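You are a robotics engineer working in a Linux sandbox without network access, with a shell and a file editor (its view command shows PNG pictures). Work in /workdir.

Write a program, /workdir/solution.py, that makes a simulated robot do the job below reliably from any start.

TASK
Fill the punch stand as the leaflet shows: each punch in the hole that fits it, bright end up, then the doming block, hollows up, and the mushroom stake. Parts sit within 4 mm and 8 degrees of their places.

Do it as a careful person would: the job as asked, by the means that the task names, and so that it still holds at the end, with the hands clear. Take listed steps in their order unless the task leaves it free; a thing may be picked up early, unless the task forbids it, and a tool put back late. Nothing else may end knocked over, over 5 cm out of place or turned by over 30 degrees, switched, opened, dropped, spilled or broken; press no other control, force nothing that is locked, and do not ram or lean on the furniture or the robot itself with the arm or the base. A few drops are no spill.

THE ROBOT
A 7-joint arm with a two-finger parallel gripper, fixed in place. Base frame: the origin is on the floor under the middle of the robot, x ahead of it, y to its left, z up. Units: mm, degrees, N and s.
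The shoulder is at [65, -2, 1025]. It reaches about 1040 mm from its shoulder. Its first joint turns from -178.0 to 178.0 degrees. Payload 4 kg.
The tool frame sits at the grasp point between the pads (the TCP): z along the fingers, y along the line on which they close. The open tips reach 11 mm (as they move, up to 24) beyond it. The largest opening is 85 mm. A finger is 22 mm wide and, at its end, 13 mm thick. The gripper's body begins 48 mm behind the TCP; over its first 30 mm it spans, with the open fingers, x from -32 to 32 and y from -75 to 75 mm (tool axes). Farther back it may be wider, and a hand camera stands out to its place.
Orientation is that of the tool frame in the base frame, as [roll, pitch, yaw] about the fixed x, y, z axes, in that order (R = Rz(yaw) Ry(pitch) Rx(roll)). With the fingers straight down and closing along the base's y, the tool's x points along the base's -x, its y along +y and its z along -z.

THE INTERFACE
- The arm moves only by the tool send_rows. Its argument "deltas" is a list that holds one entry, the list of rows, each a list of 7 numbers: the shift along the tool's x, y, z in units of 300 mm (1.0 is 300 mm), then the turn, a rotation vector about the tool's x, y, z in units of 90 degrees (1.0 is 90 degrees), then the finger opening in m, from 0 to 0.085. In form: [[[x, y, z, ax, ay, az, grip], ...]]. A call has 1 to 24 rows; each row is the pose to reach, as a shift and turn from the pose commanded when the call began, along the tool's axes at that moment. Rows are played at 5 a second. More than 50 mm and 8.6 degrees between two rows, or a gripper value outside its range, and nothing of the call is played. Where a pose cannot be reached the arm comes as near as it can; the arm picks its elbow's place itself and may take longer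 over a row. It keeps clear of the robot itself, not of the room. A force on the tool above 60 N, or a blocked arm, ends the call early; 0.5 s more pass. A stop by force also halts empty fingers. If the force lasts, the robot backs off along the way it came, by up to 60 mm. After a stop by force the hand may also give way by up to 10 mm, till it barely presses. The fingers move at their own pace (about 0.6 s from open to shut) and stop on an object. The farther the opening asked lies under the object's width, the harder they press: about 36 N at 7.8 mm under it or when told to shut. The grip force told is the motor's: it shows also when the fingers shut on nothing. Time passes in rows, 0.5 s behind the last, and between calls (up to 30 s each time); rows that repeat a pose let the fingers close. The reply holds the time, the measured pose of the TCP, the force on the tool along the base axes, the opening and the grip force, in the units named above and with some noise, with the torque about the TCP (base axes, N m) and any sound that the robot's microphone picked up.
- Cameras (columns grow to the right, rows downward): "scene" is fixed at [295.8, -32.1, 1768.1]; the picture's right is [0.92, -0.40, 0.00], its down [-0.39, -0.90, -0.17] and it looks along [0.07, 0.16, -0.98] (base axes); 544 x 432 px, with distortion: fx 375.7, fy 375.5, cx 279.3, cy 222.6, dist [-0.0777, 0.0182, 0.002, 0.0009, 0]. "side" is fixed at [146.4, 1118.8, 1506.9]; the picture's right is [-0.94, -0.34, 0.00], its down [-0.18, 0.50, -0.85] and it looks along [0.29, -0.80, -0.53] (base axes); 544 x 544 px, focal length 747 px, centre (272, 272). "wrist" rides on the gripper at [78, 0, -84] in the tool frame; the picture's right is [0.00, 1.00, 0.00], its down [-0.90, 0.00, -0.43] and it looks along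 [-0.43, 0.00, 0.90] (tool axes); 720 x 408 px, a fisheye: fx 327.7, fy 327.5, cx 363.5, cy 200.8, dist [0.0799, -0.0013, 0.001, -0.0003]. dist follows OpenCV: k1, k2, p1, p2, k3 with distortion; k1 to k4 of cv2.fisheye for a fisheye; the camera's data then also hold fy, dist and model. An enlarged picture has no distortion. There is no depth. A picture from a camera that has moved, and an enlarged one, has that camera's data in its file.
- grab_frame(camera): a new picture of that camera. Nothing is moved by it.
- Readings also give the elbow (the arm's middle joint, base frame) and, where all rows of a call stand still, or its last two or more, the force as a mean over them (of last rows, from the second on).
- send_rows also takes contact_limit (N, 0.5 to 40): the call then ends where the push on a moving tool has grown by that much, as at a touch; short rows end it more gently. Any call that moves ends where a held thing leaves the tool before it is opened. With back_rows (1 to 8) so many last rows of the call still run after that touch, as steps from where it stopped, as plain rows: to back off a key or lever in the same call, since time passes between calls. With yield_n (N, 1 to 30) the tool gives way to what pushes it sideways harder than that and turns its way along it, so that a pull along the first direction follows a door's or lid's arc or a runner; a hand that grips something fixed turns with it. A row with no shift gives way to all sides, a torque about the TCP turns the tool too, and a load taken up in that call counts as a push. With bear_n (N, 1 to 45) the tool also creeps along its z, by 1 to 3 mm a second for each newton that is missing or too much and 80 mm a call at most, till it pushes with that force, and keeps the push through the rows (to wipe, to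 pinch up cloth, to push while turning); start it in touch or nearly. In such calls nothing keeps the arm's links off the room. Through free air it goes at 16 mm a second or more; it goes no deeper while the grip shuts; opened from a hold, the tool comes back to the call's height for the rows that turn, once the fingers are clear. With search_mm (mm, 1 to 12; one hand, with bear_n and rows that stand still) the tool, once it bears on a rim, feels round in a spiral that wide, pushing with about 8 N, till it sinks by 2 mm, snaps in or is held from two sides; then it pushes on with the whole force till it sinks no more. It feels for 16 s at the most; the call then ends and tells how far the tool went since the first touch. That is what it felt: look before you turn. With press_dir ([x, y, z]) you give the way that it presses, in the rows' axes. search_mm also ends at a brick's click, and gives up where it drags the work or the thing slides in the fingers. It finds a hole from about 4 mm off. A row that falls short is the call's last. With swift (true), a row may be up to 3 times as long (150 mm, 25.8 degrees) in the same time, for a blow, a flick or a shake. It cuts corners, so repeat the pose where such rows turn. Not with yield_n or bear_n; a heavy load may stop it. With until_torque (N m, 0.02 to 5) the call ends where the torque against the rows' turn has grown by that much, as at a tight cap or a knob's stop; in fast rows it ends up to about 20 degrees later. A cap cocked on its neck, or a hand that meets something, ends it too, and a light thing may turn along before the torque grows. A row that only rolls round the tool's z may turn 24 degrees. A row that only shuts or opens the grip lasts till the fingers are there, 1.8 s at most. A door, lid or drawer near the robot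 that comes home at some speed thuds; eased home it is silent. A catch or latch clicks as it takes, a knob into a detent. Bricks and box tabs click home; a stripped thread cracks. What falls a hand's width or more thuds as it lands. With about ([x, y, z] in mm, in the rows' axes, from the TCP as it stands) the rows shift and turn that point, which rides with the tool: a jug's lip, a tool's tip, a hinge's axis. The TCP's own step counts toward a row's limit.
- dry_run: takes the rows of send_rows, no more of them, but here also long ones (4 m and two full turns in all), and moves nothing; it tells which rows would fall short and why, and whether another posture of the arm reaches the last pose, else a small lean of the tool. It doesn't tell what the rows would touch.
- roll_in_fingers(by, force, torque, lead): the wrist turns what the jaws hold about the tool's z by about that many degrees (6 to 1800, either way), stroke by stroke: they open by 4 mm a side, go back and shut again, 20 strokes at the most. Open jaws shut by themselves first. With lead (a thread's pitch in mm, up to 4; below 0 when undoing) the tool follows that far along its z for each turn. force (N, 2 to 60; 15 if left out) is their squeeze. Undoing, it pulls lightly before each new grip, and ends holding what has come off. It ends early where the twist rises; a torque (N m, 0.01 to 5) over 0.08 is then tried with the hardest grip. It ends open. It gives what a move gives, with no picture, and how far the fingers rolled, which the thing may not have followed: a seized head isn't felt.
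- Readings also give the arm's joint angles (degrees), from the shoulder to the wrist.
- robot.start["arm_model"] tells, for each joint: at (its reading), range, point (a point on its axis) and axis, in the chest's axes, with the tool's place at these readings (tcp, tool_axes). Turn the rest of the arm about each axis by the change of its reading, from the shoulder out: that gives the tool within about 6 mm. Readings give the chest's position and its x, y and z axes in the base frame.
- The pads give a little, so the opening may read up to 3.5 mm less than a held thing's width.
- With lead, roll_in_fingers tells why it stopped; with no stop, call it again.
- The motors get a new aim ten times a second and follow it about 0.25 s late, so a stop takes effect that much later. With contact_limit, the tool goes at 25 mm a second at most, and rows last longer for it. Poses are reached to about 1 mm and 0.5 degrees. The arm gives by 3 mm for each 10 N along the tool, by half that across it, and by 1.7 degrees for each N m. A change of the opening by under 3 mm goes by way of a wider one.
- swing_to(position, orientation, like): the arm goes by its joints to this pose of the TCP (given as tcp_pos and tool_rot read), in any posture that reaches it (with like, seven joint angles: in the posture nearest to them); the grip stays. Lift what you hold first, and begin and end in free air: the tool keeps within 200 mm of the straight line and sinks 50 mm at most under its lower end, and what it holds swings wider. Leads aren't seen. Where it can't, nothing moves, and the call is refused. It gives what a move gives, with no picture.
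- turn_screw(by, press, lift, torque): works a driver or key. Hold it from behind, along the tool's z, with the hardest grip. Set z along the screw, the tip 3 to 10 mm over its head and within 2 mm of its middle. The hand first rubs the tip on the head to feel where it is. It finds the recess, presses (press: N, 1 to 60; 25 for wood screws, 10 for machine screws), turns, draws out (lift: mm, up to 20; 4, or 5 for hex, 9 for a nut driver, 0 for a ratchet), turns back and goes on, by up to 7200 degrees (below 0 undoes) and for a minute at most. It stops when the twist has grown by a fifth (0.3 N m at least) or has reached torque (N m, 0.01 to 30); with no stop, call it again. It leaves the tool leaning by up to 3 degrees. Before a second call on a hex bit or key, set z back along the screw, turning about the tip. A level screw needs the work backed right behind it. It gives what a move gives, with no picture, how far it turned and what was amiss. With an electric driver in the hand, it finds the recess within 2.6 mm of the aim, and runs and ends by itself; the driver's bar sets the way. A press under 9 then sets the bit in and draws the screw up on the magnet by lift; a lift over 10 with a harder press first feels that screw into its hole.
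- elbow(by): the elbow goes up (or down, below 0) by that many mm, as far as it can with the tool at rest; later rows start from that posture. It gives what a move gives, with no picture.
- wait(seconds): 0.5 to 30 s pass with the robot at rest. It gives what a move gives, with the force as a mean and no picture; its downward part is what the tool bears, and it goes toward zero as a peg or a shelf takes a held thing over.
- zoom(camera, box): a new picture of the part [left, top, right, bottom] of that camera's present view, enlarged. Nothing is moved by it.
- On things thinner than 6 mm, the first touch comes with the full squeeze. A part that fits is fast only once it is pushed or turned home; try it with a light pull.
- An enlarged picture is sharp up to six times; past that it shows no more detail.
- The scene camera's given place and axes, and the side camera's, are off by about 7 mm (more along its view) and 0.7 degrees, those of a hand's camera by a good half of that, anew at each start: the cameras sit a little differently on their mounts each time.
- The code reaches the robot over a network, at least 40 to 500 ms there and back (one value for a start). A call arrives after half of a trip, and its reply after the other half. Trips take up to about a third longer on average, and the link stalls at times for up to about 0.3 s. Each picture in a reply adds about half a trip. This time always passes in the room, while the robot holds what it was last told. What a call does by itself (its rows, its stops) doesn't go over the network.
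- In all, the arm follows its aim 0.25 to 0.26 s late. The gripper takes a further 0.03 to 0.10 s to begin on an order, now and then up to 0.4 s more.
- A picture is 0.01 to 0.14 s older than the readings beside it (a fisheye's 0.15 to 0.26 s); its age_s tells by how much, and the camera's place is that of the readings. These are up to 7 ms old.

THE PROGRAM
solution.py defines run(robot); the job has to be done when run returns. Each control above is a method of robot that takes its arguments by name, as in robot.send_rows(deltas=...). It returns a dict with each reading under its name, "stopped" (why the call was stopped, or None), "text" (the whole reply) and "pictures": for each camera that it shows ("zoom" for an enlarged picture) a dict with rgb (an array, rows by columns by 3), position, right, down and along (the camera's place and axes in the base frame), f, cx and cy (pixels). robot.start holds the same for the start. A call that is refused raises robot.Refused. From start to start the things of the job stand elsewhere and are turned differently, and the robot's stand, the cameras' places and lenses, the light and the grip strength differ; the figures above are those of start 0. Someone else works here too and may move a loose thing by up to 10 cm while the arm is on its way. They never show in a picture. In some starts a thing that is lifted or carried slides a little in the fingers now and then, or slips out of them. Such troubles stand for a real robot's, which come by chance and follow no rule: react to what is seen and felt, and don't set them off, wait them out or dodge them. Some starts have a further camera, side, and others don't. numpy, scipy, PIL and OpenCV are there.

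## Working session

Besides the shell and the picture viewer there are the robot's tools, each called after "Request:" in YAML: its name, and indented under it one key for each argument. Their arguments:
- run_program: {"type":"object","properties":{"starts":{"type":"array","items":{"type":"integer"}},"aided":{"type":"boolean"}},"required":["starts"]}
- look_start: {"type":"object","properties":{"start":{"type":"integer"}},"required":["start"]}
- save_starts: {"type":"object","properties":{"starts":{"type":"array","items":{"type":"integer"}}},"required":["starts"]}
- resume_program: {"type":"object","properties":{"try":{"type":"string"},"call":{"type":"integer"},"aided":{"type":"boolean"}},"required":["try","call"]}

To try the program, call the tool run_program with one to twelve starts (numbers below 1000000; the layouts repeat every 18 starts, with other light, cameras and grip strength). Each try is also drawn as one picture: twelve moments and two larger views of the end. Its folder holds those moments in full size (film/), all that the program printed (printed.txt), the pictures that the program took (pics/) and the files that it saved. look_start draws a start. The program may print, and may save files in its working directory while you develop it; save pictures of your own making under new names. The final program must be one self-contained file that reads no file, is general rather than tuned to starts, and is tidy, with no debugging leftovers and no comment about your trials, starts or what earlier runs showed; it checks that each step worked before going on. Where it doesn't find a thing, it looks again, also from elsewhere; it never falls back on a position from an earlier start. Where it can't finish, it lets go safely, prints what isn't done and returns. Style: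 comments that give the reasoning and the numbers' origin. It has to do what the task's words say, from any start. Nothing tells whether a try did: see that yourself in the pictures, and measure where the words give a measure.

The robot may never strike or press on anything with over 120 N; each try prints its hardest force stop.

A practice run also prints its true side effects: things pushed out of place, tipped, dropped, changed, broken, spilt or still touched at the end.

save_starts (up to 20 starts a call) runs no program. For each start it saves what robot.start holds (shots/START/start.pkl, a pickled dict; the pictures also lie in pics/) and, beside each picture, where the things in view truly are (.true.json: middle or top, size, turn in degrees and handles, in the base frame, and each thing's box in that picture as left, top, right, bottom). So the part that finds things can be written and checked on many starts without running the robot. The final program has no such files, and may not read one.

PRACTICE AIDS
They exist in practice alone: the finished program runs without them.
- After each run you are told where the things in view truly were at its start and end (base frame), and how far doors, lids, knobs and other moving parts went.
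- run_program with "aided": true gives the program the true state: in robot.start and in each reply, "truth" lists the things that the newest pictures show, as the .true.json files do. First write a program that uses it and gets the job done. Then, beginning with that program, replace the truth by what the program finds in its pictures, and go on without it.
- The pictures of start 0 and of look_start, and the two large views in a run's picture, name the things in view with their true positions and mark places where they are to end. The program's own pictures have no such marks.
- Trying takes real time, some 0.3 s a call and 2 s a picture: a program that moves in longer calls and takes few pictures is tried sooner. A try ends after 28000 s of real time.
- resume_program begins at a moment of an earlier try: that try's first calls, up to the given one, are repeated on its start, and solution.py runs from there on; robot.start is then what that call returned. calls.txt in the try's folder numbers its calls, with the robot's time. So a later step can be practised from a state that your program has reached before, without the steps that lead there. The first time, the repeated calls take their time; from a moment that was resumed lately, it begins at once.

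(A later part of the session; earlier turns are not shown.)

```bash
cd /workdir && cat src/e_motion.py src/f_sight.py
```

```text
# ---------------------------------------------------------------- moving

TOUCH = 10.0    # N that count as a touch: far over the readings' noise, and less than shifts a part in the fingers


class Arm:
    """The robot's controls in terms of poses.  Moves start from the measured pose, which cancels the arm's sag."""

    def __init__(self, robot, planner):
        self.robot, self.planner, self.reading = robot, planner, robot.start
        self.opening = FULL_OPENING     # as last asked for
        self.part = self.grasp = None   # what is in the fingers, and how

    @property
    def pose(self):
        return pose_of(self.reading)

    @property
    def posture(self):
        return np.array(self.reading['joint angles'], float)

    @property
    def width(self):
        return self.reading['gripper_width']

    def call(self, control, **arguments):
        """Run one control and keep track of the held part; gives why it stopped early, if it did."""
        try:
            self.reading = getattr(self.robot, control)(**arguments)
        except self.robot.Refused as refusal:
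            raise Refusal(f'{control} was refused ({refusal})') from refusal
        if self.part is not None:
            self.part.pose = self.pose @ inv(self.grasp.pose)
            if self.width < self.grasp.width / 3:
                self.part = None
                raise Slip('it slipped out of the fingers')
        return self.reading['stopped']

    def move(self, goal, step=5.0, rest=1, limit=TOUCH, **options):
        """Go straight to the pose, `step` mm a row, unless something is touched; then stay for `rest` rows."""
        offset, swivel = difference(self.pose, goal)
        count = int(np.clip(np.ceil(max(norm(offset) / step, norm(swivel) / 3)), 1, 24 - rest))
        shares = [k / count for k in range(1, count + 1)] + [1] * rest
        rows = [[*map(float, offset * s / 300), *map(float, swivel * s / 90), self.opening / 1000] for s in shares]
        if limit:
            options['contact_limit'] = limit
        return self.call('send_rows', deltas=[rows], **options)

    def is_at(self, goal, distance, angle):
        offset, swivel = difference(self.pose, goal)
        return norm(offset) < distance and norm(swivel) < angle

    def settle(self, goal, tolerance=0.7):
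        """Reach a pose in free air.  The joints stick a little, so one move is only good to about 1 mm."""
        for _ in range(4):
            if self.is_at(goal, tolerance, 0.6):
                return
            if self.move(goal) and not self.is_at(goal, 3, 2):
                break
        if not self.is_at(goal, tolerance + 1.3, 2):
            raise Setback('the hand is kept from where it should go')

    def grip(self, opening):
        """Set the fingers, and give them time to get there."""
        self.opening, self.part = float(min(opening, FULL_OPENING)), None
        self.move(self.pose, rest=2, limit=None)

    def travel(self, end):
        """Swing to a posture by a free route; where the robot refuses a stretch of it, by a higher one."""
        points = self.planner.hand(max(self.opening, self.width))
        if self.part is not None:
            points = np.vstack([points, carry(inv(self.grasp.pose), self.part.points)])
        obstacles = self.planner.obstacles(but=self.part)
        for rise in (0, 40, 80, 120):
            route = self.planner.route(self.posture, end, points, obstacles, self.part is not None, rise)
            if route is None:
                break
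            try:
                for posture in route:
                    self.swing(posture)
                return
            except Refusal:
                continue
        raise Setback('there is no free way for the arm')

    def swing(self, posture):
        pose = self.planner.arm.pose(posture)
        angles = Rotation.from_matrix(pose[:3, :3]).as_euler('xyz', degrees=True)
        if self.call('swing_to', position=pose[:3, 3].tolist(), orientation=angles.tolist(), like=posture.tolist()):
            raise Setback('the arm was stopped on its way')


# ---------------------------------------------------------------- pictures

# A fitted pose.  `quality` is the mean strength, 0 to 1, of the edges found on the shape's
# lines; `score` adds them up, so that of two shapes the one that explains more edges wins;
# `support` is the sum of the strengths in the view that has least of them.
Match = namedtuple('Match', 'score quality support pose mount')


class View:
    """An enlarged picture, which has no distortion, and the camera's pose."""

    def __init__(self, picture, mount=np.eye(4)):
        self.told = shift(*picture['position'])
        self.told[:3, :3] = Rotation.from_matrix(np.c_[picture['right'], picture['down'], picture['along']]).as_matrix()
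        self.camera = self.told @ mount
        self.focal, self.centre = picture['f'], np.array([picture['cx'], picture['cy']])
        self.image = cv2.GaussianBlur(picture['rgb'].astype(np.float32), (0, 0), 0.8)
        self.visible = np.pad(np.ones(np.subtract(self.image.shape[:2], 8), np.float32), 4)
        # Ratios of colours hardly change between light and shade.
        red, green, blue = cv2.split(np.log(cv2.GaussianBlur(self.image, (0, 0), 1.2) + 8))
        self.redness, self.yellowness = red - green, green - blue

    def hide(self, solids):
        """Mark what lies behind these convex point sets."""
        for points in solids:
            hull = cv2.convexHull(self.project(points).astype(np.int32))
            cv2.fillConvexPoly(self.visible, hull, 0)
            cv2.polylines(self.visible, [hull], True, 0, 7)

    def project(self, points):
        local = (points - self.camera[:3, 3]) @ self.camera[:3, :3]
        return self.centre + self.focal * local[..., :2] / np.maximum(local[..., 2:], 10)

    def sample(self, image, pixels):
        """The image's values at an array of rows of pixels; 0 outside it."""
        return cv2.remap(image, pixels.astype(np.float32), None, cv2.INTER_LINEAR)

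    def sees(self, points):
        return self.sample(self.visible, self.project(points)[None])[0] > 0.5

    def contour(self, shape, pose, spacing=1.5):
        """Points of the shape's outline and marks that show here, and their normals in the picture."""
        hulls, points, normals = [], [], []
        for solid in shape.solids:
            pixels = self.project(carry(pose, solid))
            order = cv2.convexHull(pixels.astype(np.float32), returnPoints=False)[:, 0]
            sides = np.roll(pixels[order], -1, 0) - pixels[order]
            lengths = np.maximum(norm(sides, axis=1), 1e-6)
            hulls.append((solid[order], pixels[order], lengths, sides[:, ::-1] * [1, -1] / lengths[:, None]))
        step = spacing * self.focal / norm(pose[:3, 3] - self.camera[:3, 3])
        for hull in hulls:
            corners, _, lengths, outward = hull
            ends = np.cumsum(lengths)
            places = np.arange(step / 2, min(ends[-1], 500 * step), step)
            i = np.searchsorted(ends, places)
            back = ((ends[i] - places) / lengths[i])[:, None]
            along = back * corners[i] + (1 - back) * np.roll(corners, -1, 0)[i]
            beyond = self.project(carry(pose, along)) + 1.5 * outward[i]
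            free = np.ones(len(i), bool)
            for other in hulls:
                if other is not hull:
                    free &= (beyond @ other[3].T - (other[1] * other[3]).sum(1)).max(1) > 0
            points.append(along[free])
            normals.append(outward[i][free])
        for line, facing in shape.marks:
            ray = self.camera[:3, 3] - carry(pose, line[0])
            if ray @ pose[:3, :3] @ facing > 0.2 * norm(ray):
                tangents = np.gradient(self.project(carry(pose, line)), axis=0)
                points.append(line)
                normals.append(tangents[:, ::-1] * [1, -1] / np.maximum(norm(tangents, axis=1), 1e-6)[:, None])
        return np.vstack(points), np.vstack(normals)

    def edges(self, pixels, normals, reach):
        """How many pixels along each normal the best edge within `reach` lies, and its strength."""
        steps = np.arange(-np.ceil(reach) - 2, np.ceil(reach) + 2.1, 0.5)
        across = pixels[:, None] + steps[:, None] * normals[:, None]
        tangents = normals[:, None, ::-1] * [1, -1]
        profiles = sum(self.sample(self.image, across + k * tangents) for k in (-2, 0, 2)) / 3
        slope = 2 * norm(gaussian_filter1d(profiles, 1.6, axis=1, order=1), axis=2)
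        # A step counts against the brightness around it; grain and wood figure stay near 0.02.
        contrast = slope / (profiles.mean(2) + 50)
        peaks = (slope >= np.roll(slope, 1, 1)) & (slope > np.roll(slope, -1, 1)) & (np.abs(steps) <= reach)
        strength = peaks * contrast ** 2 / (contrast ** 2 + 0.035 ** 2)
        best = np.clip((strength * contrast ** 0.25 * np.exp(-(steps / reach) ** 2 / 2)).argmax(1), 1, len(steps) - 2)
        rows = np.arange(len(best))
        left, middle, right = (slope[rows, best + k] for k in (-1, 0, 1))
        finer = 0.25 * (left - right) / np.minimum(left - 2 * middle + right, -1e-6)
        return steps[best] + np.clip(finer, -0.5, 0.5), strength[rows, best]

    def measure(self, shape, pose, reach, screens):
        """For each visible point of the contour: the point, the direction in which it would have to move,
        both in the camera's frame, how many mm its edge lies that way, and the edge's strength."""
        points, normals = self.contour(shape, pose)
        points = carry(pose, points)
        keep = self.sees(points) if len(points) else np.zeros(0, bool)
        if screens is not None:
            keep &= ~screens.hides(points, self.camera[:3, 3])
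        if not keep.any():
            return np.empty((0, 3)), np.empty((0, 3)), np.empty(0), np.empty(0)
        points, normals = points[keep], normals[keep]
        local = carry(inv(self.camera), points)
        scale = np.maximum(local[:, 2], 10) / self.focal
        offset, strength = self.edges(self.project(points), normals, np.clip(reach / np.median(scale), 1.5, 60))
        return local, np.c_[normals, -(normals * local[:, :2]).sum(1) / local[:, 2]], offset * scale, strength

    def from_above(self, image, middle, extent, cell):
        """The image as a map of the level plane through `middle`; x grows with the column, y with the row."""
        ticks = np.arange(-extent, extent, cell)
        places = middle + np.stack([*np.meshgrid(ticks, ticks), np.zeros((len(ticks), len(ticks)))], 2)
        return self.sample(image * self.visible, self.project(places)), places


def fit(shape, pose, views, reach, leeway, screens=None, frame=None, calibrate=False):
    """Move the shape onto the edges in the views, which are sought ever nearer, from `reach` mm down.

    `leeway` is how far it is likely to be off, along and about the axes of `frame`.  `screens`
    are the obstacles that may hide some of it.  With `calibrate`, the camera's mount is fitted too.
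    """
    frame = pose @ shift(z=shape.length / 2) if frame is None else frame
    start, change, mount = inv(frame) @ pose, np.zeros(12), np.eye(4)
    prior = 1 / np.square([*leeway, *np.array([5, 5, 5, 0.7, 0.7, 0.7]) * (1 if calibrate else 1e-5)])
    for radius in np.geomspace(reach, 0.7, int(np.log(reach) * 2) + 4):
        rows, offsets, strengths = [], [], []
        for view in views:
            local, push, offset, strength = view.measure(shape, pose, radius, screens)
            to_frame = inv(frame) @ view.camera
            way = push @ to_frame[:3, :3].T
            rows.append(np.c_[way, np.radians(np.cross(carry(to_frame, local) - change[:3], way)),
                              -push, -np.radians(np.cross(local, push))])
            offsets.append(offset)
            strengths.append(strength)
        rows, offsets, strengths = (np.concatenate(v) for v in (rows, offsets, strengths))
        step = np.zeros(12)
        for scale in radius * np.array([1, 0.5, 0.3, 0.3]):
            # Neighbouring points share their errors, so each counts as good to 0.7 mm only.
            weights = strengths / (1 + ((offsets - rows @ step) / scale) ** 2) / 0.7 ** 2
            step = np.linalg.solve(rows.T * weights @ rows + np.diag(prior), rows.T * weights @ offsets - prior * change)
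        change += step
        pose = frame @ shift(*change[:3]) @ turn(*change[3:6]) @ start
        if calibrate:
            mount = shift(*change[6:9]) @ turn(*change[9:])
            for view in views:
                view.camera = view.told @ mount
    found = [view.measure(shape, pose, 0.55, screens)[3] for view in views]
    strengths = np.concatenate(found)
    quality = strengths.sum() / max(len(strengths), 25)
    return Match((strengths - 0.4).sum(), quality, min(one.sum() for one in found), pose, mount)


def matches(chart, places, outlines, border, count, spread=6):
    """Where, and how turned, convex outlines best cover high values of the chart, with low ones on a border round them.

    Gives up to `count` of (contrast, place, turns); the turns are those that fit about equally well.
    """
    cell = places[0, 1, 0] - places[0, 0, 0]
    half = int((max(norm(o[:, :2], axis=1).max() for o in outlines) + border) / cell) + 2
    angles, scores = np.arange(0, 360, spread), []
    for angle in angles:
        inside = np.zeros((2 * half + 1, 2 * half + 1), np.uint8)
        for outline in outlines:
            corners = (carry(turn(z=angle), outline)[:, :2] / cell + half) * 16
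            cv2.fillConvexPoly(inside, cv2.convexHull(corners.astype(np.int32)), 1, shift=4)
        around = (cv2.distanceTransform(1 - inside, cv2.DIST_L2, 3) < border / cell) & (inside == 0)
        kernel = inside / inside.sum() - around / around.sum()
        scores.append(cv2.filter2D(chart, -1, kernel.astype(np.float32), borderType=cv2.BORDER_CONSTANT))
    scores, found = np.array(scores), []
    best = scores.max(0)
    for _ in range(count):
        at = np.unravel_index(best.argmax(), best.shape)
        by_angle = scores[:, at[0], at[1]]
        quarters = (by_angle.argmax() + np.arange(4) * len(angles) // 4) % len(angles)
        found.append((best[at], places[at], angles[quarters[by_angle[quarters] >= min(best[at] * 0.7, best[at])]]))
        best[norm(places - places[at], axis=2) < 4 * border] = -1
    return found
```

```bash
cd /workdir && cat src/g_eyes.py
```

```text
# ---------------------------------------------------------------- finding things

GOOD_FIT = 0.7      # quality; the right shape in the right place has about 0.9, a wrong one under 0.65


class Eyes:
    """Takes the pictures, and keeps the planner's places of things up to date."""

    def __init__(self, arm, planner):
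        self.arm, self.planner = arm, planner
        self.mount = np.eye(4)      # the wrist camera's true pose in the frame that it is said to have
        self.plain = 0.0            # yellowness of mat and wood; steel has 0.2 less, brass 0.5 more
        holes = [part.hole for part in planner.parts]
        self.stand = Fixture([centred(*STAND_SIZE[:2], 0)] + [centred(*h[2:], 0) + [*h[:2], 0] for h in holes if len(h) == 4],
                             [ring(h[2] / 2, 0, 20) + [*h[:2], 0] for h in holes if len(h) == 3])
        self.board = Fixture([centred(*MAT_SIZE, 0)] + [oblong(a[0], b[0], a[1], b[1], b[2]) for a, b in RAILS])

    def picture(self, camera, box):
        return self.arm.robot.zoom(camera=camera, box=[int(edge) for edge in box])['pictures']['zoom']

    def snap(self, target, radius):
        """A wrist picture of what lies within `radius` of the target, from where the arm rests."""
        self.arm.call('wait', seconds=0.5)      # a picture is up to 0.26 s old
        lens, tool = self.arm.robot.start['pictures']['wrist'], self.arm.pose
        ray = carry(inv(tool @ CAMERA), target)
        # In a fisheye picture, distances from the centre go with the angle from its axis.
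        middle = [lens['cx'], lens['cy']] + lens['f'] * ray[:2] / norm(ray) / np.sinc(np.arccos(ray[2] / norm(ray)) / np.pi)
        half, size = lens['f'] * np.arctan(radius / norm(ray)), lens['rgb'].shape[1::-1]
        middle = np.clip(middle, 20, np.subtract(size, 20))
        view = View(self.picture('wrist', np.clip([*middle - half, *middle + half], 0, size * 2)), self.mount)
        view.hide(carry(tool, np.vstack(solid)) for solid in finger_solids(self.arm.width))
        view.target, view.radius = target, radius
        return view

    def look(self, target, radius, tilt=0, yaws=None):
        self.arm.travel(self.planner.vantage(target, 200 + 0.75 * radius, tilt, yaws, self.arm.posture))
        if self.arm.part is None and self.arm.opening < FULL_OPENING:
            self.arm.grip(FULL_OPENING)
        return self.snap(target, radius)

    def screens(self, but=None):
        return Obstacles(self.planner.fixtures() + self.planner.others(but))

    # ---- the board and the stand

    def glimpse_board(self):
        """The board's rough pose from the scene camera: a green oblong, its x away from the robot."""
        height, width = self.arm.robot.start['pictures']['scene']['rgb'].shape[:2]
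        view = View(self.picture('scene', (0, 0, width, height)))
        chart, places = view.from_above(np.clip(-view.redness / 0.35 - 0.3, 0, 1), np.array([200, 0, BOARD_TOP]), 1100, 8)
        # The template is the mat without the stand's footprint.
        mat = [oblong(-179, 179, 120, 364, 0), oblong(-179, 179, -364, -120, 0),
               oblong(-179, -115, -120, 120, 0), oblong(65, 179, -120, 120, 0)]
        _, place, angles = matches(chart, places, mat, 30, 1, 3)[0]
        board = shift(*place) @ turn(z=angles[0])
        return board if board[:3, 0] @ (place - self.planner.arm.shoulder) > 0 else board @ turn(z=180)

    def find_stand(self):
        """The stand's pose, and the wide view that shows it: an oblong of wood on the green, with its holes."""
        board = self.planner.board
        for x, y, tilt in ((0, 0, 0), (0, 0, 20), (-80, 220, 0), (-80, -220, 0), (-120, 0, 0)):
            view = self.look(carry(board, np.array([x, y, 15])), 240, tilt)
            chart, places = view.from_above(np.clip(view.redness / 0.4, -0.5, 0.5), view.target + [0, 0, 30], 320, 4)
            fits = [fit(self.stand, shift(*place) @ turn(z=angle), [view], 12, (20, 20, 10, 0.05, 0.05, 5))
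                    for _, place, angles in matches(chart, places, [centred(*STAND_SIZE[:2], 0)], 20, 2, 3)
                    for angle in angles]
            best = max(fits, key=lambda match: match.score)
            if best.quality > GOOD_FIT - 0.1 and best.support > 150:
                return best.pose, view
        raise Setback('the stand cannot be found')

    def survey_bench(self):
        """Find the stand and the board, and fit the camera's mount; gives the wide views that were taken."""
        planner = self.planner
        planner.board = self.glimpse_board()
        planner.stand, first = self.find_stand()
        self.plain = np.median(first.from_above(first.yellowness, planner.stand[:3, 3], 80, 2)[0])
        # Views from several sides tell the camera's offset, those from far apart how it is turned.
        yaw = heading(planner.stand[:3, 0])
        near = [self.look(planner.stand[:3, 3], 150, 30, [yaw + way]) for way in (90, 0, -90)]
        wide = [self.look(carry(planner.stand, np.array([25, y, -30])), 240) for y in (-240, 240)] + [first]
        match = fit(self.stand, planner.stand, near + wide, 30, (10, 10, 10, 0.05, 0.05, 3), calibrate=True)
        if min(fit(self.stand, match.pose, [view], 1, [0.01] * 6).quality for view in near) < GOOD_FIT - 0.1:
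            raise Setback('the views of the stand do not agree')
        self.mount, planner.stand = match.mount, match.pose
        # The stand belongs 25 before the board's middle; if it has been moved, the scene camera's guess is nearer.
        under = planner.stand @ shift(25, 0, -STAND_SIZE[2])
        glimpsed = shift(*planner.board[:2, 3], under[2, 3]) @ turn(z=heading(planner.board[:3, 0]))
        planner.board = max((fit(self.board, guess, wide, reach, (reach, reach, 0.01, 0.01, 0.01, 2))
                             for guess, reach in ((under, 2.5), (glimpsed, 20))), key=lambda match: match.score).pose
        return wide

    def stand_is_in_place(self, view):
        match = fit(self.stand, self.planner.stand, [view], 2, (1, 1, 0.1, 0.01, 0.01, 0.3), self.screens())
        return match.quality > 0.45

    def follow_stand(self):
        """Find the stand anew; what is seated in it has moved with it."""
        old, (pose, view) = self.planner.stand, self.find_stand()
        views = [view, self.look(pose[:3, 3], 150, 30)]
        seated = [part for part in self.planner.parts if self.planner.is_seated(part)]
        self.planner.stand = fit(self.stand, pose, views, 4, (5, 5, 0.5, 0.05, 0.05, 2)).pose
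        for part in seated:
            part.pose = self.planner.stand @ inv(old) @ part.pose

    # ---- loose parts

    def metal(self, part, view):
        """How much each pixel looks like the part; brass may also glare as white as steel."""
        steel = np.clip((self.plain - view.yellowness) / 0.15 - 0.3, 0, 1)
        brass = np.clip((view.yellowness - self.plain) / 0.25 - 0.5, 0, 1)
        return (steel if part.colour == 'steel' else np.maximum(brass, 0.7 * steel)).astype(np.float32)

    def candidates(self, part, view, count, ways=None):
        """(contrast, pose) for what looks like the part from above; its height is left open."""
        found = []
        for lying in part.lying[:ways]:
            lying = lying @ shift(z=-part.length / 2)
            outlines = [carry(lying, solid) for solid in part.solids]
            top, bottom = (extreme(np.vstack(outlines)[:, 2]) for extreme in (max, min))
            middle = np.array([*view.target[:2], self.planner.board[2, 3] + top - bottom])
            chart, places = view.from_above(self.metal(part, view), middle, 1.4 * view.radius, view.radius / 80)
            found += [(contrast, shift(*place) @ shift(z=8 - top) @ turn(z=angle) @ lying)
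                      for contrast, place, angles in matches(chart, places, outlines, 6, count)
                      for angle in angles if contrast > 0.2]
        return found

    def triangulate(self, part, pose, views):
        """Slide a candidate along the first view's ray, and tip it, until it covers metal in all views."""
        middle = part.middle(pose)
        ray = views[0].camera[:3, 3] - middle
        tips = (0, -7, 7, -14, 14, -22, 22, -30, 30, -40, 40) if isinstance(part, Punch) else (0,)
        tipped = [shift(*middle) @ turn(*np.cross(pose[:3, 2], [0, 0, tip])) @ shift(*-middle) @ pose @ shift(z=along)
                  for tip in tips for along in ((0, -5, 5) if abs(tip) > 20 else (0,))]
        poses = np.array([shift(*ray * rise / ray[2]) @ one for one in tipped for rise in range(-27, 64, 3)])
        scores = 0
        for view in views:
            points, normals = view.contour(part, pose, 3)
            outward = normals @ view.camera[:3, :2].T @ pose[:3, :3]
            metal = self.metal(part, view) * view.visible
            for offset in (-2, 2):
                probes = (points + offset * outward) @ poses[:, :3, :3].transpose(0, 2, 1) + poses[:, None, :3, 3]
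                scores = scores - offset * view.sample(metal, view.project(probes)).mean(1)
        return poses[scores.argmax()]

    def recognise(self, views, wanted):
        """Find those of the wanted parts that the views show, and set their places."""
        fits = []
        for part in wanted:
            screens = self.screens(but=part)
            tried = [fit(part, guess, views, 4, (3, 3, 3, 4, 4, 4), screens) for guess in self.planner.likely_poses(part)
                     if views[0].sees(part.middle(guess)[None])[0]]
            # Where the pictures cannot tell two poses apart, the expected one wins.
            tried = [match._replace(score=match.score + 10) for match in tried]
            if not any(match.quality > 0.8 and match.support > 20 for match in tried):
                tried += [fit(part, self.triangulate(part, pose, views), views, 4, (5, 5, 5, 6, 6, 9), screens)
                          for _, pose in self.candidates(part, views[0], 3)]
            fits += [(match, part) for match in tried if match.quality > GOOD_FIT and match.score > 35]
        found = []
        for match, part in sorted(fits, key=lambda pair: -pair[0].score):
            taken = [p.middle(p.pose) for p in self.planner.parts if p in found or p.sure and p is not part]
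            if part not in found and all(norm(part.middle(match.pose) - place) > 10 for place in taken):
                # Its height is only known if both views show it well.
                part.pose, part.sure = part.upright(match.pose), match.support > 20
                found.append(part)
        return found

    def inspect(self, target, wanted, radius=120, yaws=None):
        """Look at a place from above and from the side; gives the wanted parts that are there."""
        return self.recognise([self.look(target, radius), self.look(target, radius, 35, yaws)], wanted)

    def find(self, part, hints=()):
        """Look for the part at the hints, then where it was last, then all over the bench."""
        board, part.sure = self.planner.board, False
        likely = list(hints) + ([] if part.pose is None else [part.middle(part.pose)]) or [board[:3, 3]]
        everywhere = [carry(board, np.array([x, y, 0])) for x in (-90, 100) for y in range(-450, 451, 180)]
        everywhere += [carry(board, np.array([-240, y, 0])) for y in (-360, -180, 180, 360)]
        done = []
        for target in likely + sorted(everywhere, key=lambda place: norm(place[:2] - likely[0][:2])):
            if any(norm(target[:2] - place) < 50 for place in done):
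                continue
            wanted = [p for p in self.planner.parts if p is part or p.pose is None]
            if part in self.inspect(np.array([*target[:2], board[2, 3] + 25]), wanted, 140 if done else 120):
                # If it showed only at the edge of a view, or half hidden: go right over it, and look from its sides.
                for yaw in (90, -90):
                    if not part.sure:
                        self.inspect(part.middle(part.pose), [part], 100, [heading(part.pose[:3, 2]) + yaw])
                if part.sure:
                    return
            done.append(target[:2])
        part.pose = None
        raise Setback('it cannot be found')

    def confirm(self, part, leniency=1):
        """Whether a picture from where the hand is shows the part as it is thought to lie."""
        view = self.snap(part.middle(part.pose), 62)
        match = fit(part, part.pose, [view], 3, (1.5, 1.5, 1.5, 2, 2, 2), self.screens(but=part))
        offset, swivel = difference(part.pose @ shift(z=part.length / 2), match.pose @ shift(z=part.length / 2))
        return match.quality > GOOD_FIT / leniency and norm(offset) < 2.5 * leniency and norm(swivel) < 4 * leniency

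    def measure_grasp(self, view):
        """The grasp as it is now.  Between the pads a part can slide along the tool's x and z, and swing about y."""
        part, grasp, pads = self.arm.part, self.arm.grasp, self.arm.pose @ shift(z=fingertip(self.arm.width) - 9)
        screens, fits = self.screens(but=part), []
        for x, z, swing in sorted(product((0, -5, 5), (0, -5, 5, 10), (0, -10, 10, -22, 22, -36, 36)),
                                  key=lambda way: norm(np.divide(way, (5, 5, 10)))):
            guess = pads @ shift(x, 0, z) @ turn(y=swing) @ inv(pads) @ part.pose
            fits.append(fit(part, guess, [view], 4, (3, 0.5, 3, 0.7, 5, 1.5), screens, pads))
            if fits[0].quality > 0.8:
                break
        best = max(fits, key=lambda match: match.score + 6 * (match is fits[0]))
        # Seen end on, a slim punch shows too little; it is then taken to sit as it was gripped.
        return grasp._replace(pose=inv(best.pose) @ self.arm.pose) if best.quality > GOOD_FIT - 0.1 else grasp
```

```bash
cd /workdir && cat src/h_job.py dev/trace.py
```

```text
# ---------------------------------------------------------------- the job

TRIES = 10      # carries for one part in one round; a plain one takes one or two


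class Job:
    def __init__(self, robot):
        self.parts = parts_in_order()
        self.planner = Planner(Kinematics(robot.start), self.parts)
        self.arm = Arm(robot, self.planner)
        self.eyes = Eyes(self.arm, self.planner)

    def survey(self):
        """Find the bench and all the parts, so that none of them is in the way unseen."""
        planner, eyes = self.planner, self.eyes
        wide = eyes.survey_bench()
        yaw = heading(planner.board[:3, 0])
        for x, y in RACKS[::-1]:
            wanted = [part for part in self.parts if isinstance(part, Punch) and not part.sure]
            for part in eyes.inspect(carry(planner.board, np.array([x, y, 20])), wanted, yaws=[yaw + 90, yaw - 90]):
                place = carry(inv(planner.board), part.middle(part.pose))
                if norm(place[:2] - [x, y]) < 90 and abs(part.pose[:3, 2] @ planner.board[:3, 0]) > 0.99:
                    part.notch = shift(x, place[1], NOTCH_HEIGHT)
        for part in self.parts:
            if part.pose is None:
                seen = sorted((pair for view in wide for pair in eyes.candidates(part, view, 2, 1)), key=lambda c: -c[0])
                hints = [part.middle(pose) for pose in planner.likely_poses(part)[1:] + [pose for _, pose in seen]]
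                self.attempt(eyes.find, part, hints)

    def pick(self, part, leg):
        """Grip the part and lift it free."""
        arm, grasp = self.arm, leg.grasp
        pick = part.pose @ grasp.pose
        arm.grip(grasp.width + GAP)
        arm.travel(leg.before)
        arm.settle(pick @ shift(z=-STAND_OFF), 2.5)
        # It may have been moved meanwhile.  After a failure it has been measured anew, and a poor view will do.
        if not self.eyes.confirm(part, 1.6 if any(part.failures.values()) else 1):
            raise Setback('it does not seem to lie as it did')
        arm.settle(pick @ shift(z=-22))
        arm.move(pick, step=4)
        if not arm.is_at(pick, 4, 3):
            raise Setback('the fingers met something')
        arm.grip(0)
        # The pads give by up to 3.5 mm.
        if not -3.5 < arm.width - grasp.width < 2.5:
            raise Setback('the fingers did not get hold of it')
        # The pads have centred the part between them; along them it stays as it lay.
        offset, swivel = difference(pick, arm.pose)
        arm.part, arm.grasp = part, grasp._replace(pose=grasp.pose @ shift(offset[0], 0, offset[2]) @ turn(y=swivel[1]))
        top = shift(z=self.planner.lift(part, part.pose)) @ arm.pose
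        arm.move(top, limit=30)
        if not arm.is_at(top, 5, 3):
            raise Setback('it does not come free')

    def aim(self, part, leg):
        """Bring the part over its goal and measure it in the fingers; gives the leg as it has to be now."""
        arm, planner, eyes = self.arm, self.planner, self.eyes
        followed = False
        for _ in range(5):
            arm.travel(leg.over)
            view = eyes.snap(part.middle(part.pose), 75)
            arm.grasp = eyes.measure_grasp(view)
            part.pose = arm.pose @ inv(arm.grasp.pose)
            if leg.seated and not followed and not eyes.stand_is_in_place(view):
                eyes.follow_stand()
                followed = True
            else:
                offset, swivel = difference(leg.grasp.pose, arm.grasp.pose)
                short = planner.shortfall(part, arm.grasp, leg.goal, leg.seated, planner.obstacles(but=part))
                if short is not None and norm(offset) < 8 and norm(swivel) < 6:
                    return leg._replace(short=short)
            leg = planner.plan(part, arm.posture, arm.grasp, leg.seated)
        raise Setback('it keeps shifting in the fingers')

    def lower(self, part, leg):
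        """Lower the part by touch; gives whether it has gone far enough to be let go."""
        arm, place = self.arm, leg.goal @ self.arm.grasp.pose
        hover = shift(z=self.planner.lift(part, leg.goal)) @ place
        end = shift(z=leg.short or -2) @ place
        enough = place[2, 3] + (part.depth / 2 + 1.5 if leg.seated else 6)
        arm.settle(hover)
        arm.move(end, step=3, limit=8)
        if leg.seated and arm.pose[2, 3] > enough and arm.pose[2, 3] < place[2, 3] + part.depth + 8:
            # It stands on the rim: feel round for the hole.
            arm.move(arm.pose, rest=3, limit=None, bear_n=9, search_mm=5, press_dir=(-arm.pose[2, :3]).tolist())
        if arm.pose[2, 3] <= enough:
            return True
        arm.move(shift(z=hover[2, 3] - arm.pose[2, 3]) @ arm.pose, limit=30)
        return False

    def put(self, part, leg):
        """Take the held part to its goal and let go; if it will not go in, lay it down for a new grip."""
        for attempt in range(5):
            leg = self.aim(part, leg)
            if self.lower(part, leg):
                self.let_go()
                part.pose = leg.goal
                part.sure = leg.seated and self.eyes.confirm(part)
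                return
            leg = self.planner.plan(part, self.arm.posture, self.arm.grasp, leg.seated and attempt < 2)
        raise Setback('it does not go down into its place')

    def let_go(self):
        """Open a little, and back out along the fingers."""
        arm = self.arm
        arm.grip(arm.opening or (arm.width if arm.part is None else arm.grasp.width) + GAP)
        arm.move(arm.pose @ shift(z=-STAND_OFF))

    def recover(self):
        """After a setback: set down what is still held, and get the hand into free air."""
        arm, top = self.arm, self.planner.board[2, 3]
        try:
            if arm.part is not None:
                lowest = carry(arm.part.pose, arm.part.points)[:, 2].min()
                arm.move(shift(z=top - 20 - lowest) @ arm.pose, limit=6)
        except Setback as why:
            print(why)
        self.let_go()
        lowest = carry(arm.pose, self.planner.hand(arm.opening))[:, 2].min()
        if lowest < top + 70:
            arm.move(shift(z=top + 70 - lowest) @ arm.pose)

    def seat(self, part):
        """Carry the part, by way of rests if need be, until it is seen in its seat."""
        hints = []
        for _ in range(TRIES):
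            if not part.sure:
                self.eyes.find(part, hints)
            if self.planner.is_seated(part):
                return
            leg, source = self.planner.plan(part, self.arm.posture), part.pose
            hints, part.sure = [], False
            try:
                self.pick(part, leg)
                self.put(part, leg)
            except Slip as why:
                print(f'{part.name}: {why}')
                # It is likely to lie under the hand, or back where it came from.
                hints, part.pose = [part.middle(part.pose)], source
                self.recover()
            except Setback as why:
                print(f'{part.name}: {why}')
                part.failures[leg.grasp.family] += 1
                self.recover()

    def attempt(self, step, *arguments):
        """Run a step of the job; if it comes to nothing, say so and leave the hand free for the next."""
        try:
            step(*arguments)
            return True
        except Setback as why:
            print(f'Could not {step.__name__} {getattr(arguments[0], "name", "")}: {why}' if arguments else why)
            return False

    def check(self, parts):
        """Look over the stand once more: a later carry may have upset what was seated."""
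        seated = [part for part in parts if self.planner.is_seated(part)]
        for part in seated:
            part.sure = False
        self.eyes.inspect(carry(self.planner.stand, np.array([0, 0, 25])), seated, 150)

    def work(self):
        self.survey()
        # The punches come first; the block and the stake only follow once those have been checked.
        for group in ([part for part in self.parts if isinstance(part, Punch)], self.parts):
            for _ in range(3):
                for part in group:
                    self.attempt(self.seat, part)
                self.attempt(self.check, group)
                if all(self.planner.is_seated(part) for part in group):
                    break


def run(robot):
    job = Job(robot)
    try:
        job.work()
    except Setback as why:
        print(f'Stopped: {why}')
    missing = [part.name for part in job.parts if not job.planner.is_seated(part)]
    print('Not in place: ' + ', '.join(missing) if missing else 'The stand is filled.')


# ---- development only: tracing
import pickle, time, traceback, functools
np.set_printoptions(precision=1, suppress=True, linewidth=200)
LOG = []; TRUTH = {}; JOB = []
def P(*a): print('%6.1f' % JOB[0].arm.reading['t'], *a)
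def wrap(cls, name):
    def deco(f):
        old = getattr(cls, name)
        setattr(cls, name, lambda self, *a, **k: f(old, self, *a, **k))
    return deco
def terr(p):
    t = TRUTH.get(p.name)
    return '' if t is None or p.pose is None else f"err {p.middle(p.pose) - t['centre']} tilt {t['tilt']} yaw {t['yaw']}"
def desc(p):
    B = JOB[0].planner.board
    if p.pose is None: return 'nowhere'
    return f"at {p.middle(p.pose)} board {carry(inv(B), p.middle(p.pose))} axis {B[:3,:3].T @ p.pose[:3,2]} sure {p.sure} {terr(p)}"
@wrap(Job, '__init__')
def _(old, self, robot): old(self, robot); JOB.append(self)
@wrap(Eyes, 'picture')
def _(old, self, camera, box):
    r = self.arm.robot.zoom(camera=camera, box=[int(e) for e in box]); p = r['pictures']['zoom']
    for t in r.get('truth') or []: TRUTH[t['name']] = t
    q = dict(p); q['png'] = cv2.imencode('.jpg', q.pop('rgb'), [cv2.IMWRITE_JPEG_QUALITY, 97, cv2.IMWRITE_JPEG_SAMPLING_FACTOR, cv2.IMWRITE_JPEG_SAMPLING_FACTOR_444])[1]
    pl = self.planner; stack = [f.name for f in traceback.extract_stack() if f.name not in ('_', '<lambda>')]
    LOG.append(dict(tag=[n for n in stack if n not in ('snap', 'look', 'picture')][-1], t=self.arm.reading['t'], pic=q, tool=self.arm.pose, width=self.arm.width, truth=r.get('truth'), poses=[x.pose for x in pl.parts],
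        sure=[x.sure for x in pl.parts], notches=[x.notch for x in pl.parts], stand=pl.stand, board=pl.board, mount=self.mount, plain=self.plain, posture=self.arm.posture,
        k=pl.parts.index(self.arm.part) if self.arm.part else '', grasp=tuple(self.arm.grasp) if self.arm.part else None))
    return p
@wrap(Eyes, 'snap')
def _(old, self, target, radius):
    v = old(self, target, radius); LOG[-1].update(target=target, radius=radius); return v
LAST = []
_fit = fit
def fit(shape, *a, **k):
    m = _fit(shape, *a, **k); LAST.append((shape, m)); return m
@wrap(Eyes, 'survey_bench')
def _(old, self):
    LAST.clear()
    try: return old(self)
    finally: P('bench', self.planner.stand[:3, 3] if self.planner.stand is not None else None, 'mount', *difference(np.eye(4), self.mount), 'q', [round(float(m.quality), 2) for s, m in LAST], 'board', *(difference(self.planner.stand, self.planner.board) if self.planner.stand is not None else ()))
@wrap(Eyes, 'recognise')
def _(old, self, views, wanted):
    LAST.clear(); t = time.process_time(); found = old(self, views, wanted)
    P('recognise #%d' % (len(LOG) - 2), views[0].target, len(LAST), 'fits', round(time.process_time() - t), 's')
    for p in wanted:
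        ms = sorted([m for s, m in LAST if s is p], key=lambda m: -m.score)
        if p in found or p.pose is not None: print('         ', p.name[:12], [(round(m.score), round(float(m.quality), 2), round(m.support)) for m in ms[:2]], desc(p) if p in found else 'NOT FOUND')
    return found
@wrap(Eyes, 'confirm')
def _(old, self, part, *a):
    r = old(self, part, *a); m = LAST[-1][1]; h = shift(z=part.length / 2)
    P('  confirm #%d' % (len(LOG) - 1), 'ok' if r else 'NO', round(float(m.quality), 2), round(m.score), *difference(part.pose @ h, m.pose @ h), terr(part)); return r
@wrap(Eyes, 'stand_is_in_place')
def _(old, self, view):
    r = old(self, view); m = LAST[-1][1]; P('  stand', 'ok' if r else 'NO', round(float(m.quality), 2), round(m.support), difference(self.planner.stand, m.pose)[0]); return r
@wrap(Eyes, 'measure_grasp')
def _(old, self, view):
    LAST.clear(); g = old(self, view); part = self.arm.part; before = terr(part); keep = part.pose; part.pose = self.arm.pose @ inv(g.pose)
    P('  grasp #%d' % (len(LOG) - 1), len(LAST), 'q0 %.2f best %.2f' % (LAST[0][1].quality, max(m.quality for s, m in LAST)), *difference(self.arm.grasp.pose, g.pose), 'w', self.arm.width, before[:22], '->', terr(part)); part.pose = keep
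    return g
@wrap(Planner, 'plan')
def _(old, self, part, now, held=None, direct=True):
    t = time.process_time(); leg = old(self, part, now, held, direct); g = leg.grasp
    P('PLAN' if not held else 'REPLAN', part.name, 'seat' if leg.seated else 'REST', g.family, 'tip', (inv(turn(z=g.family[0])) @ g.pose @ shift(z=fingertip(g.width)))[[0, 2], 3], 'cost %.1f' % g.cost, 'short', leg.short, leg.before.round(), leg.over.round(), round(time.process_time() - t), 's')
    return leg
@wrap(Arm, 'call')
def _(old, self, control, **k):
    t0 = self.reading['t']
    try: r = old(self, control, **k)
    except Setback as e:
        P('  !', type(e).__name__, control, e, 'since', t0, self.reading['tcp_pos'], self.posture.round(), np.round(k.get('like', [])), k.get('position', '')); raise
    if r or 'search_mm' in k: P('  stop', control, str(r)[:110], self.reading['tcp_pos'], 'F', self.reading['force'], self.reading['text'][-250:].replace('\n', ' | ') if 'search_mm' in k else '')
    if 'like' in k and np.abs(self.posture - k['like']).max() > 12: P('  posture off', self.posture.round(), np.round(k['like']))
    if 'sound' in self.reading['text']: P('  sound', [l for l in self.reading['text'].split('\n') if 'sound' in l])
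    return r
@wrap(Job, 'pick')
def _(old, self, part, leg):
    old(self, part, leg); P('  lifted w', self.arm.width, 'of', leg.grasp.width, *difference(leg.grasp.pose, self.arm.grasp.pose))
@wrap(Job, 'lower')
def _(old, self, part, leg):
    r = old(self, part, leg); P('  lowered', r, 'short', leg.short, 'left', (part.pose - leg.goal)[:3, 3], 'F', self.arm.reading['force']); return r
_run = run
def run(robot):
    try: _run(robot)
    except BaseException: print(traceback.format_exc())
    finally:
        P('end, cpu', round(time.process_time())); pickle.dump(LOG, open('log.pkl', 'wb'))
```

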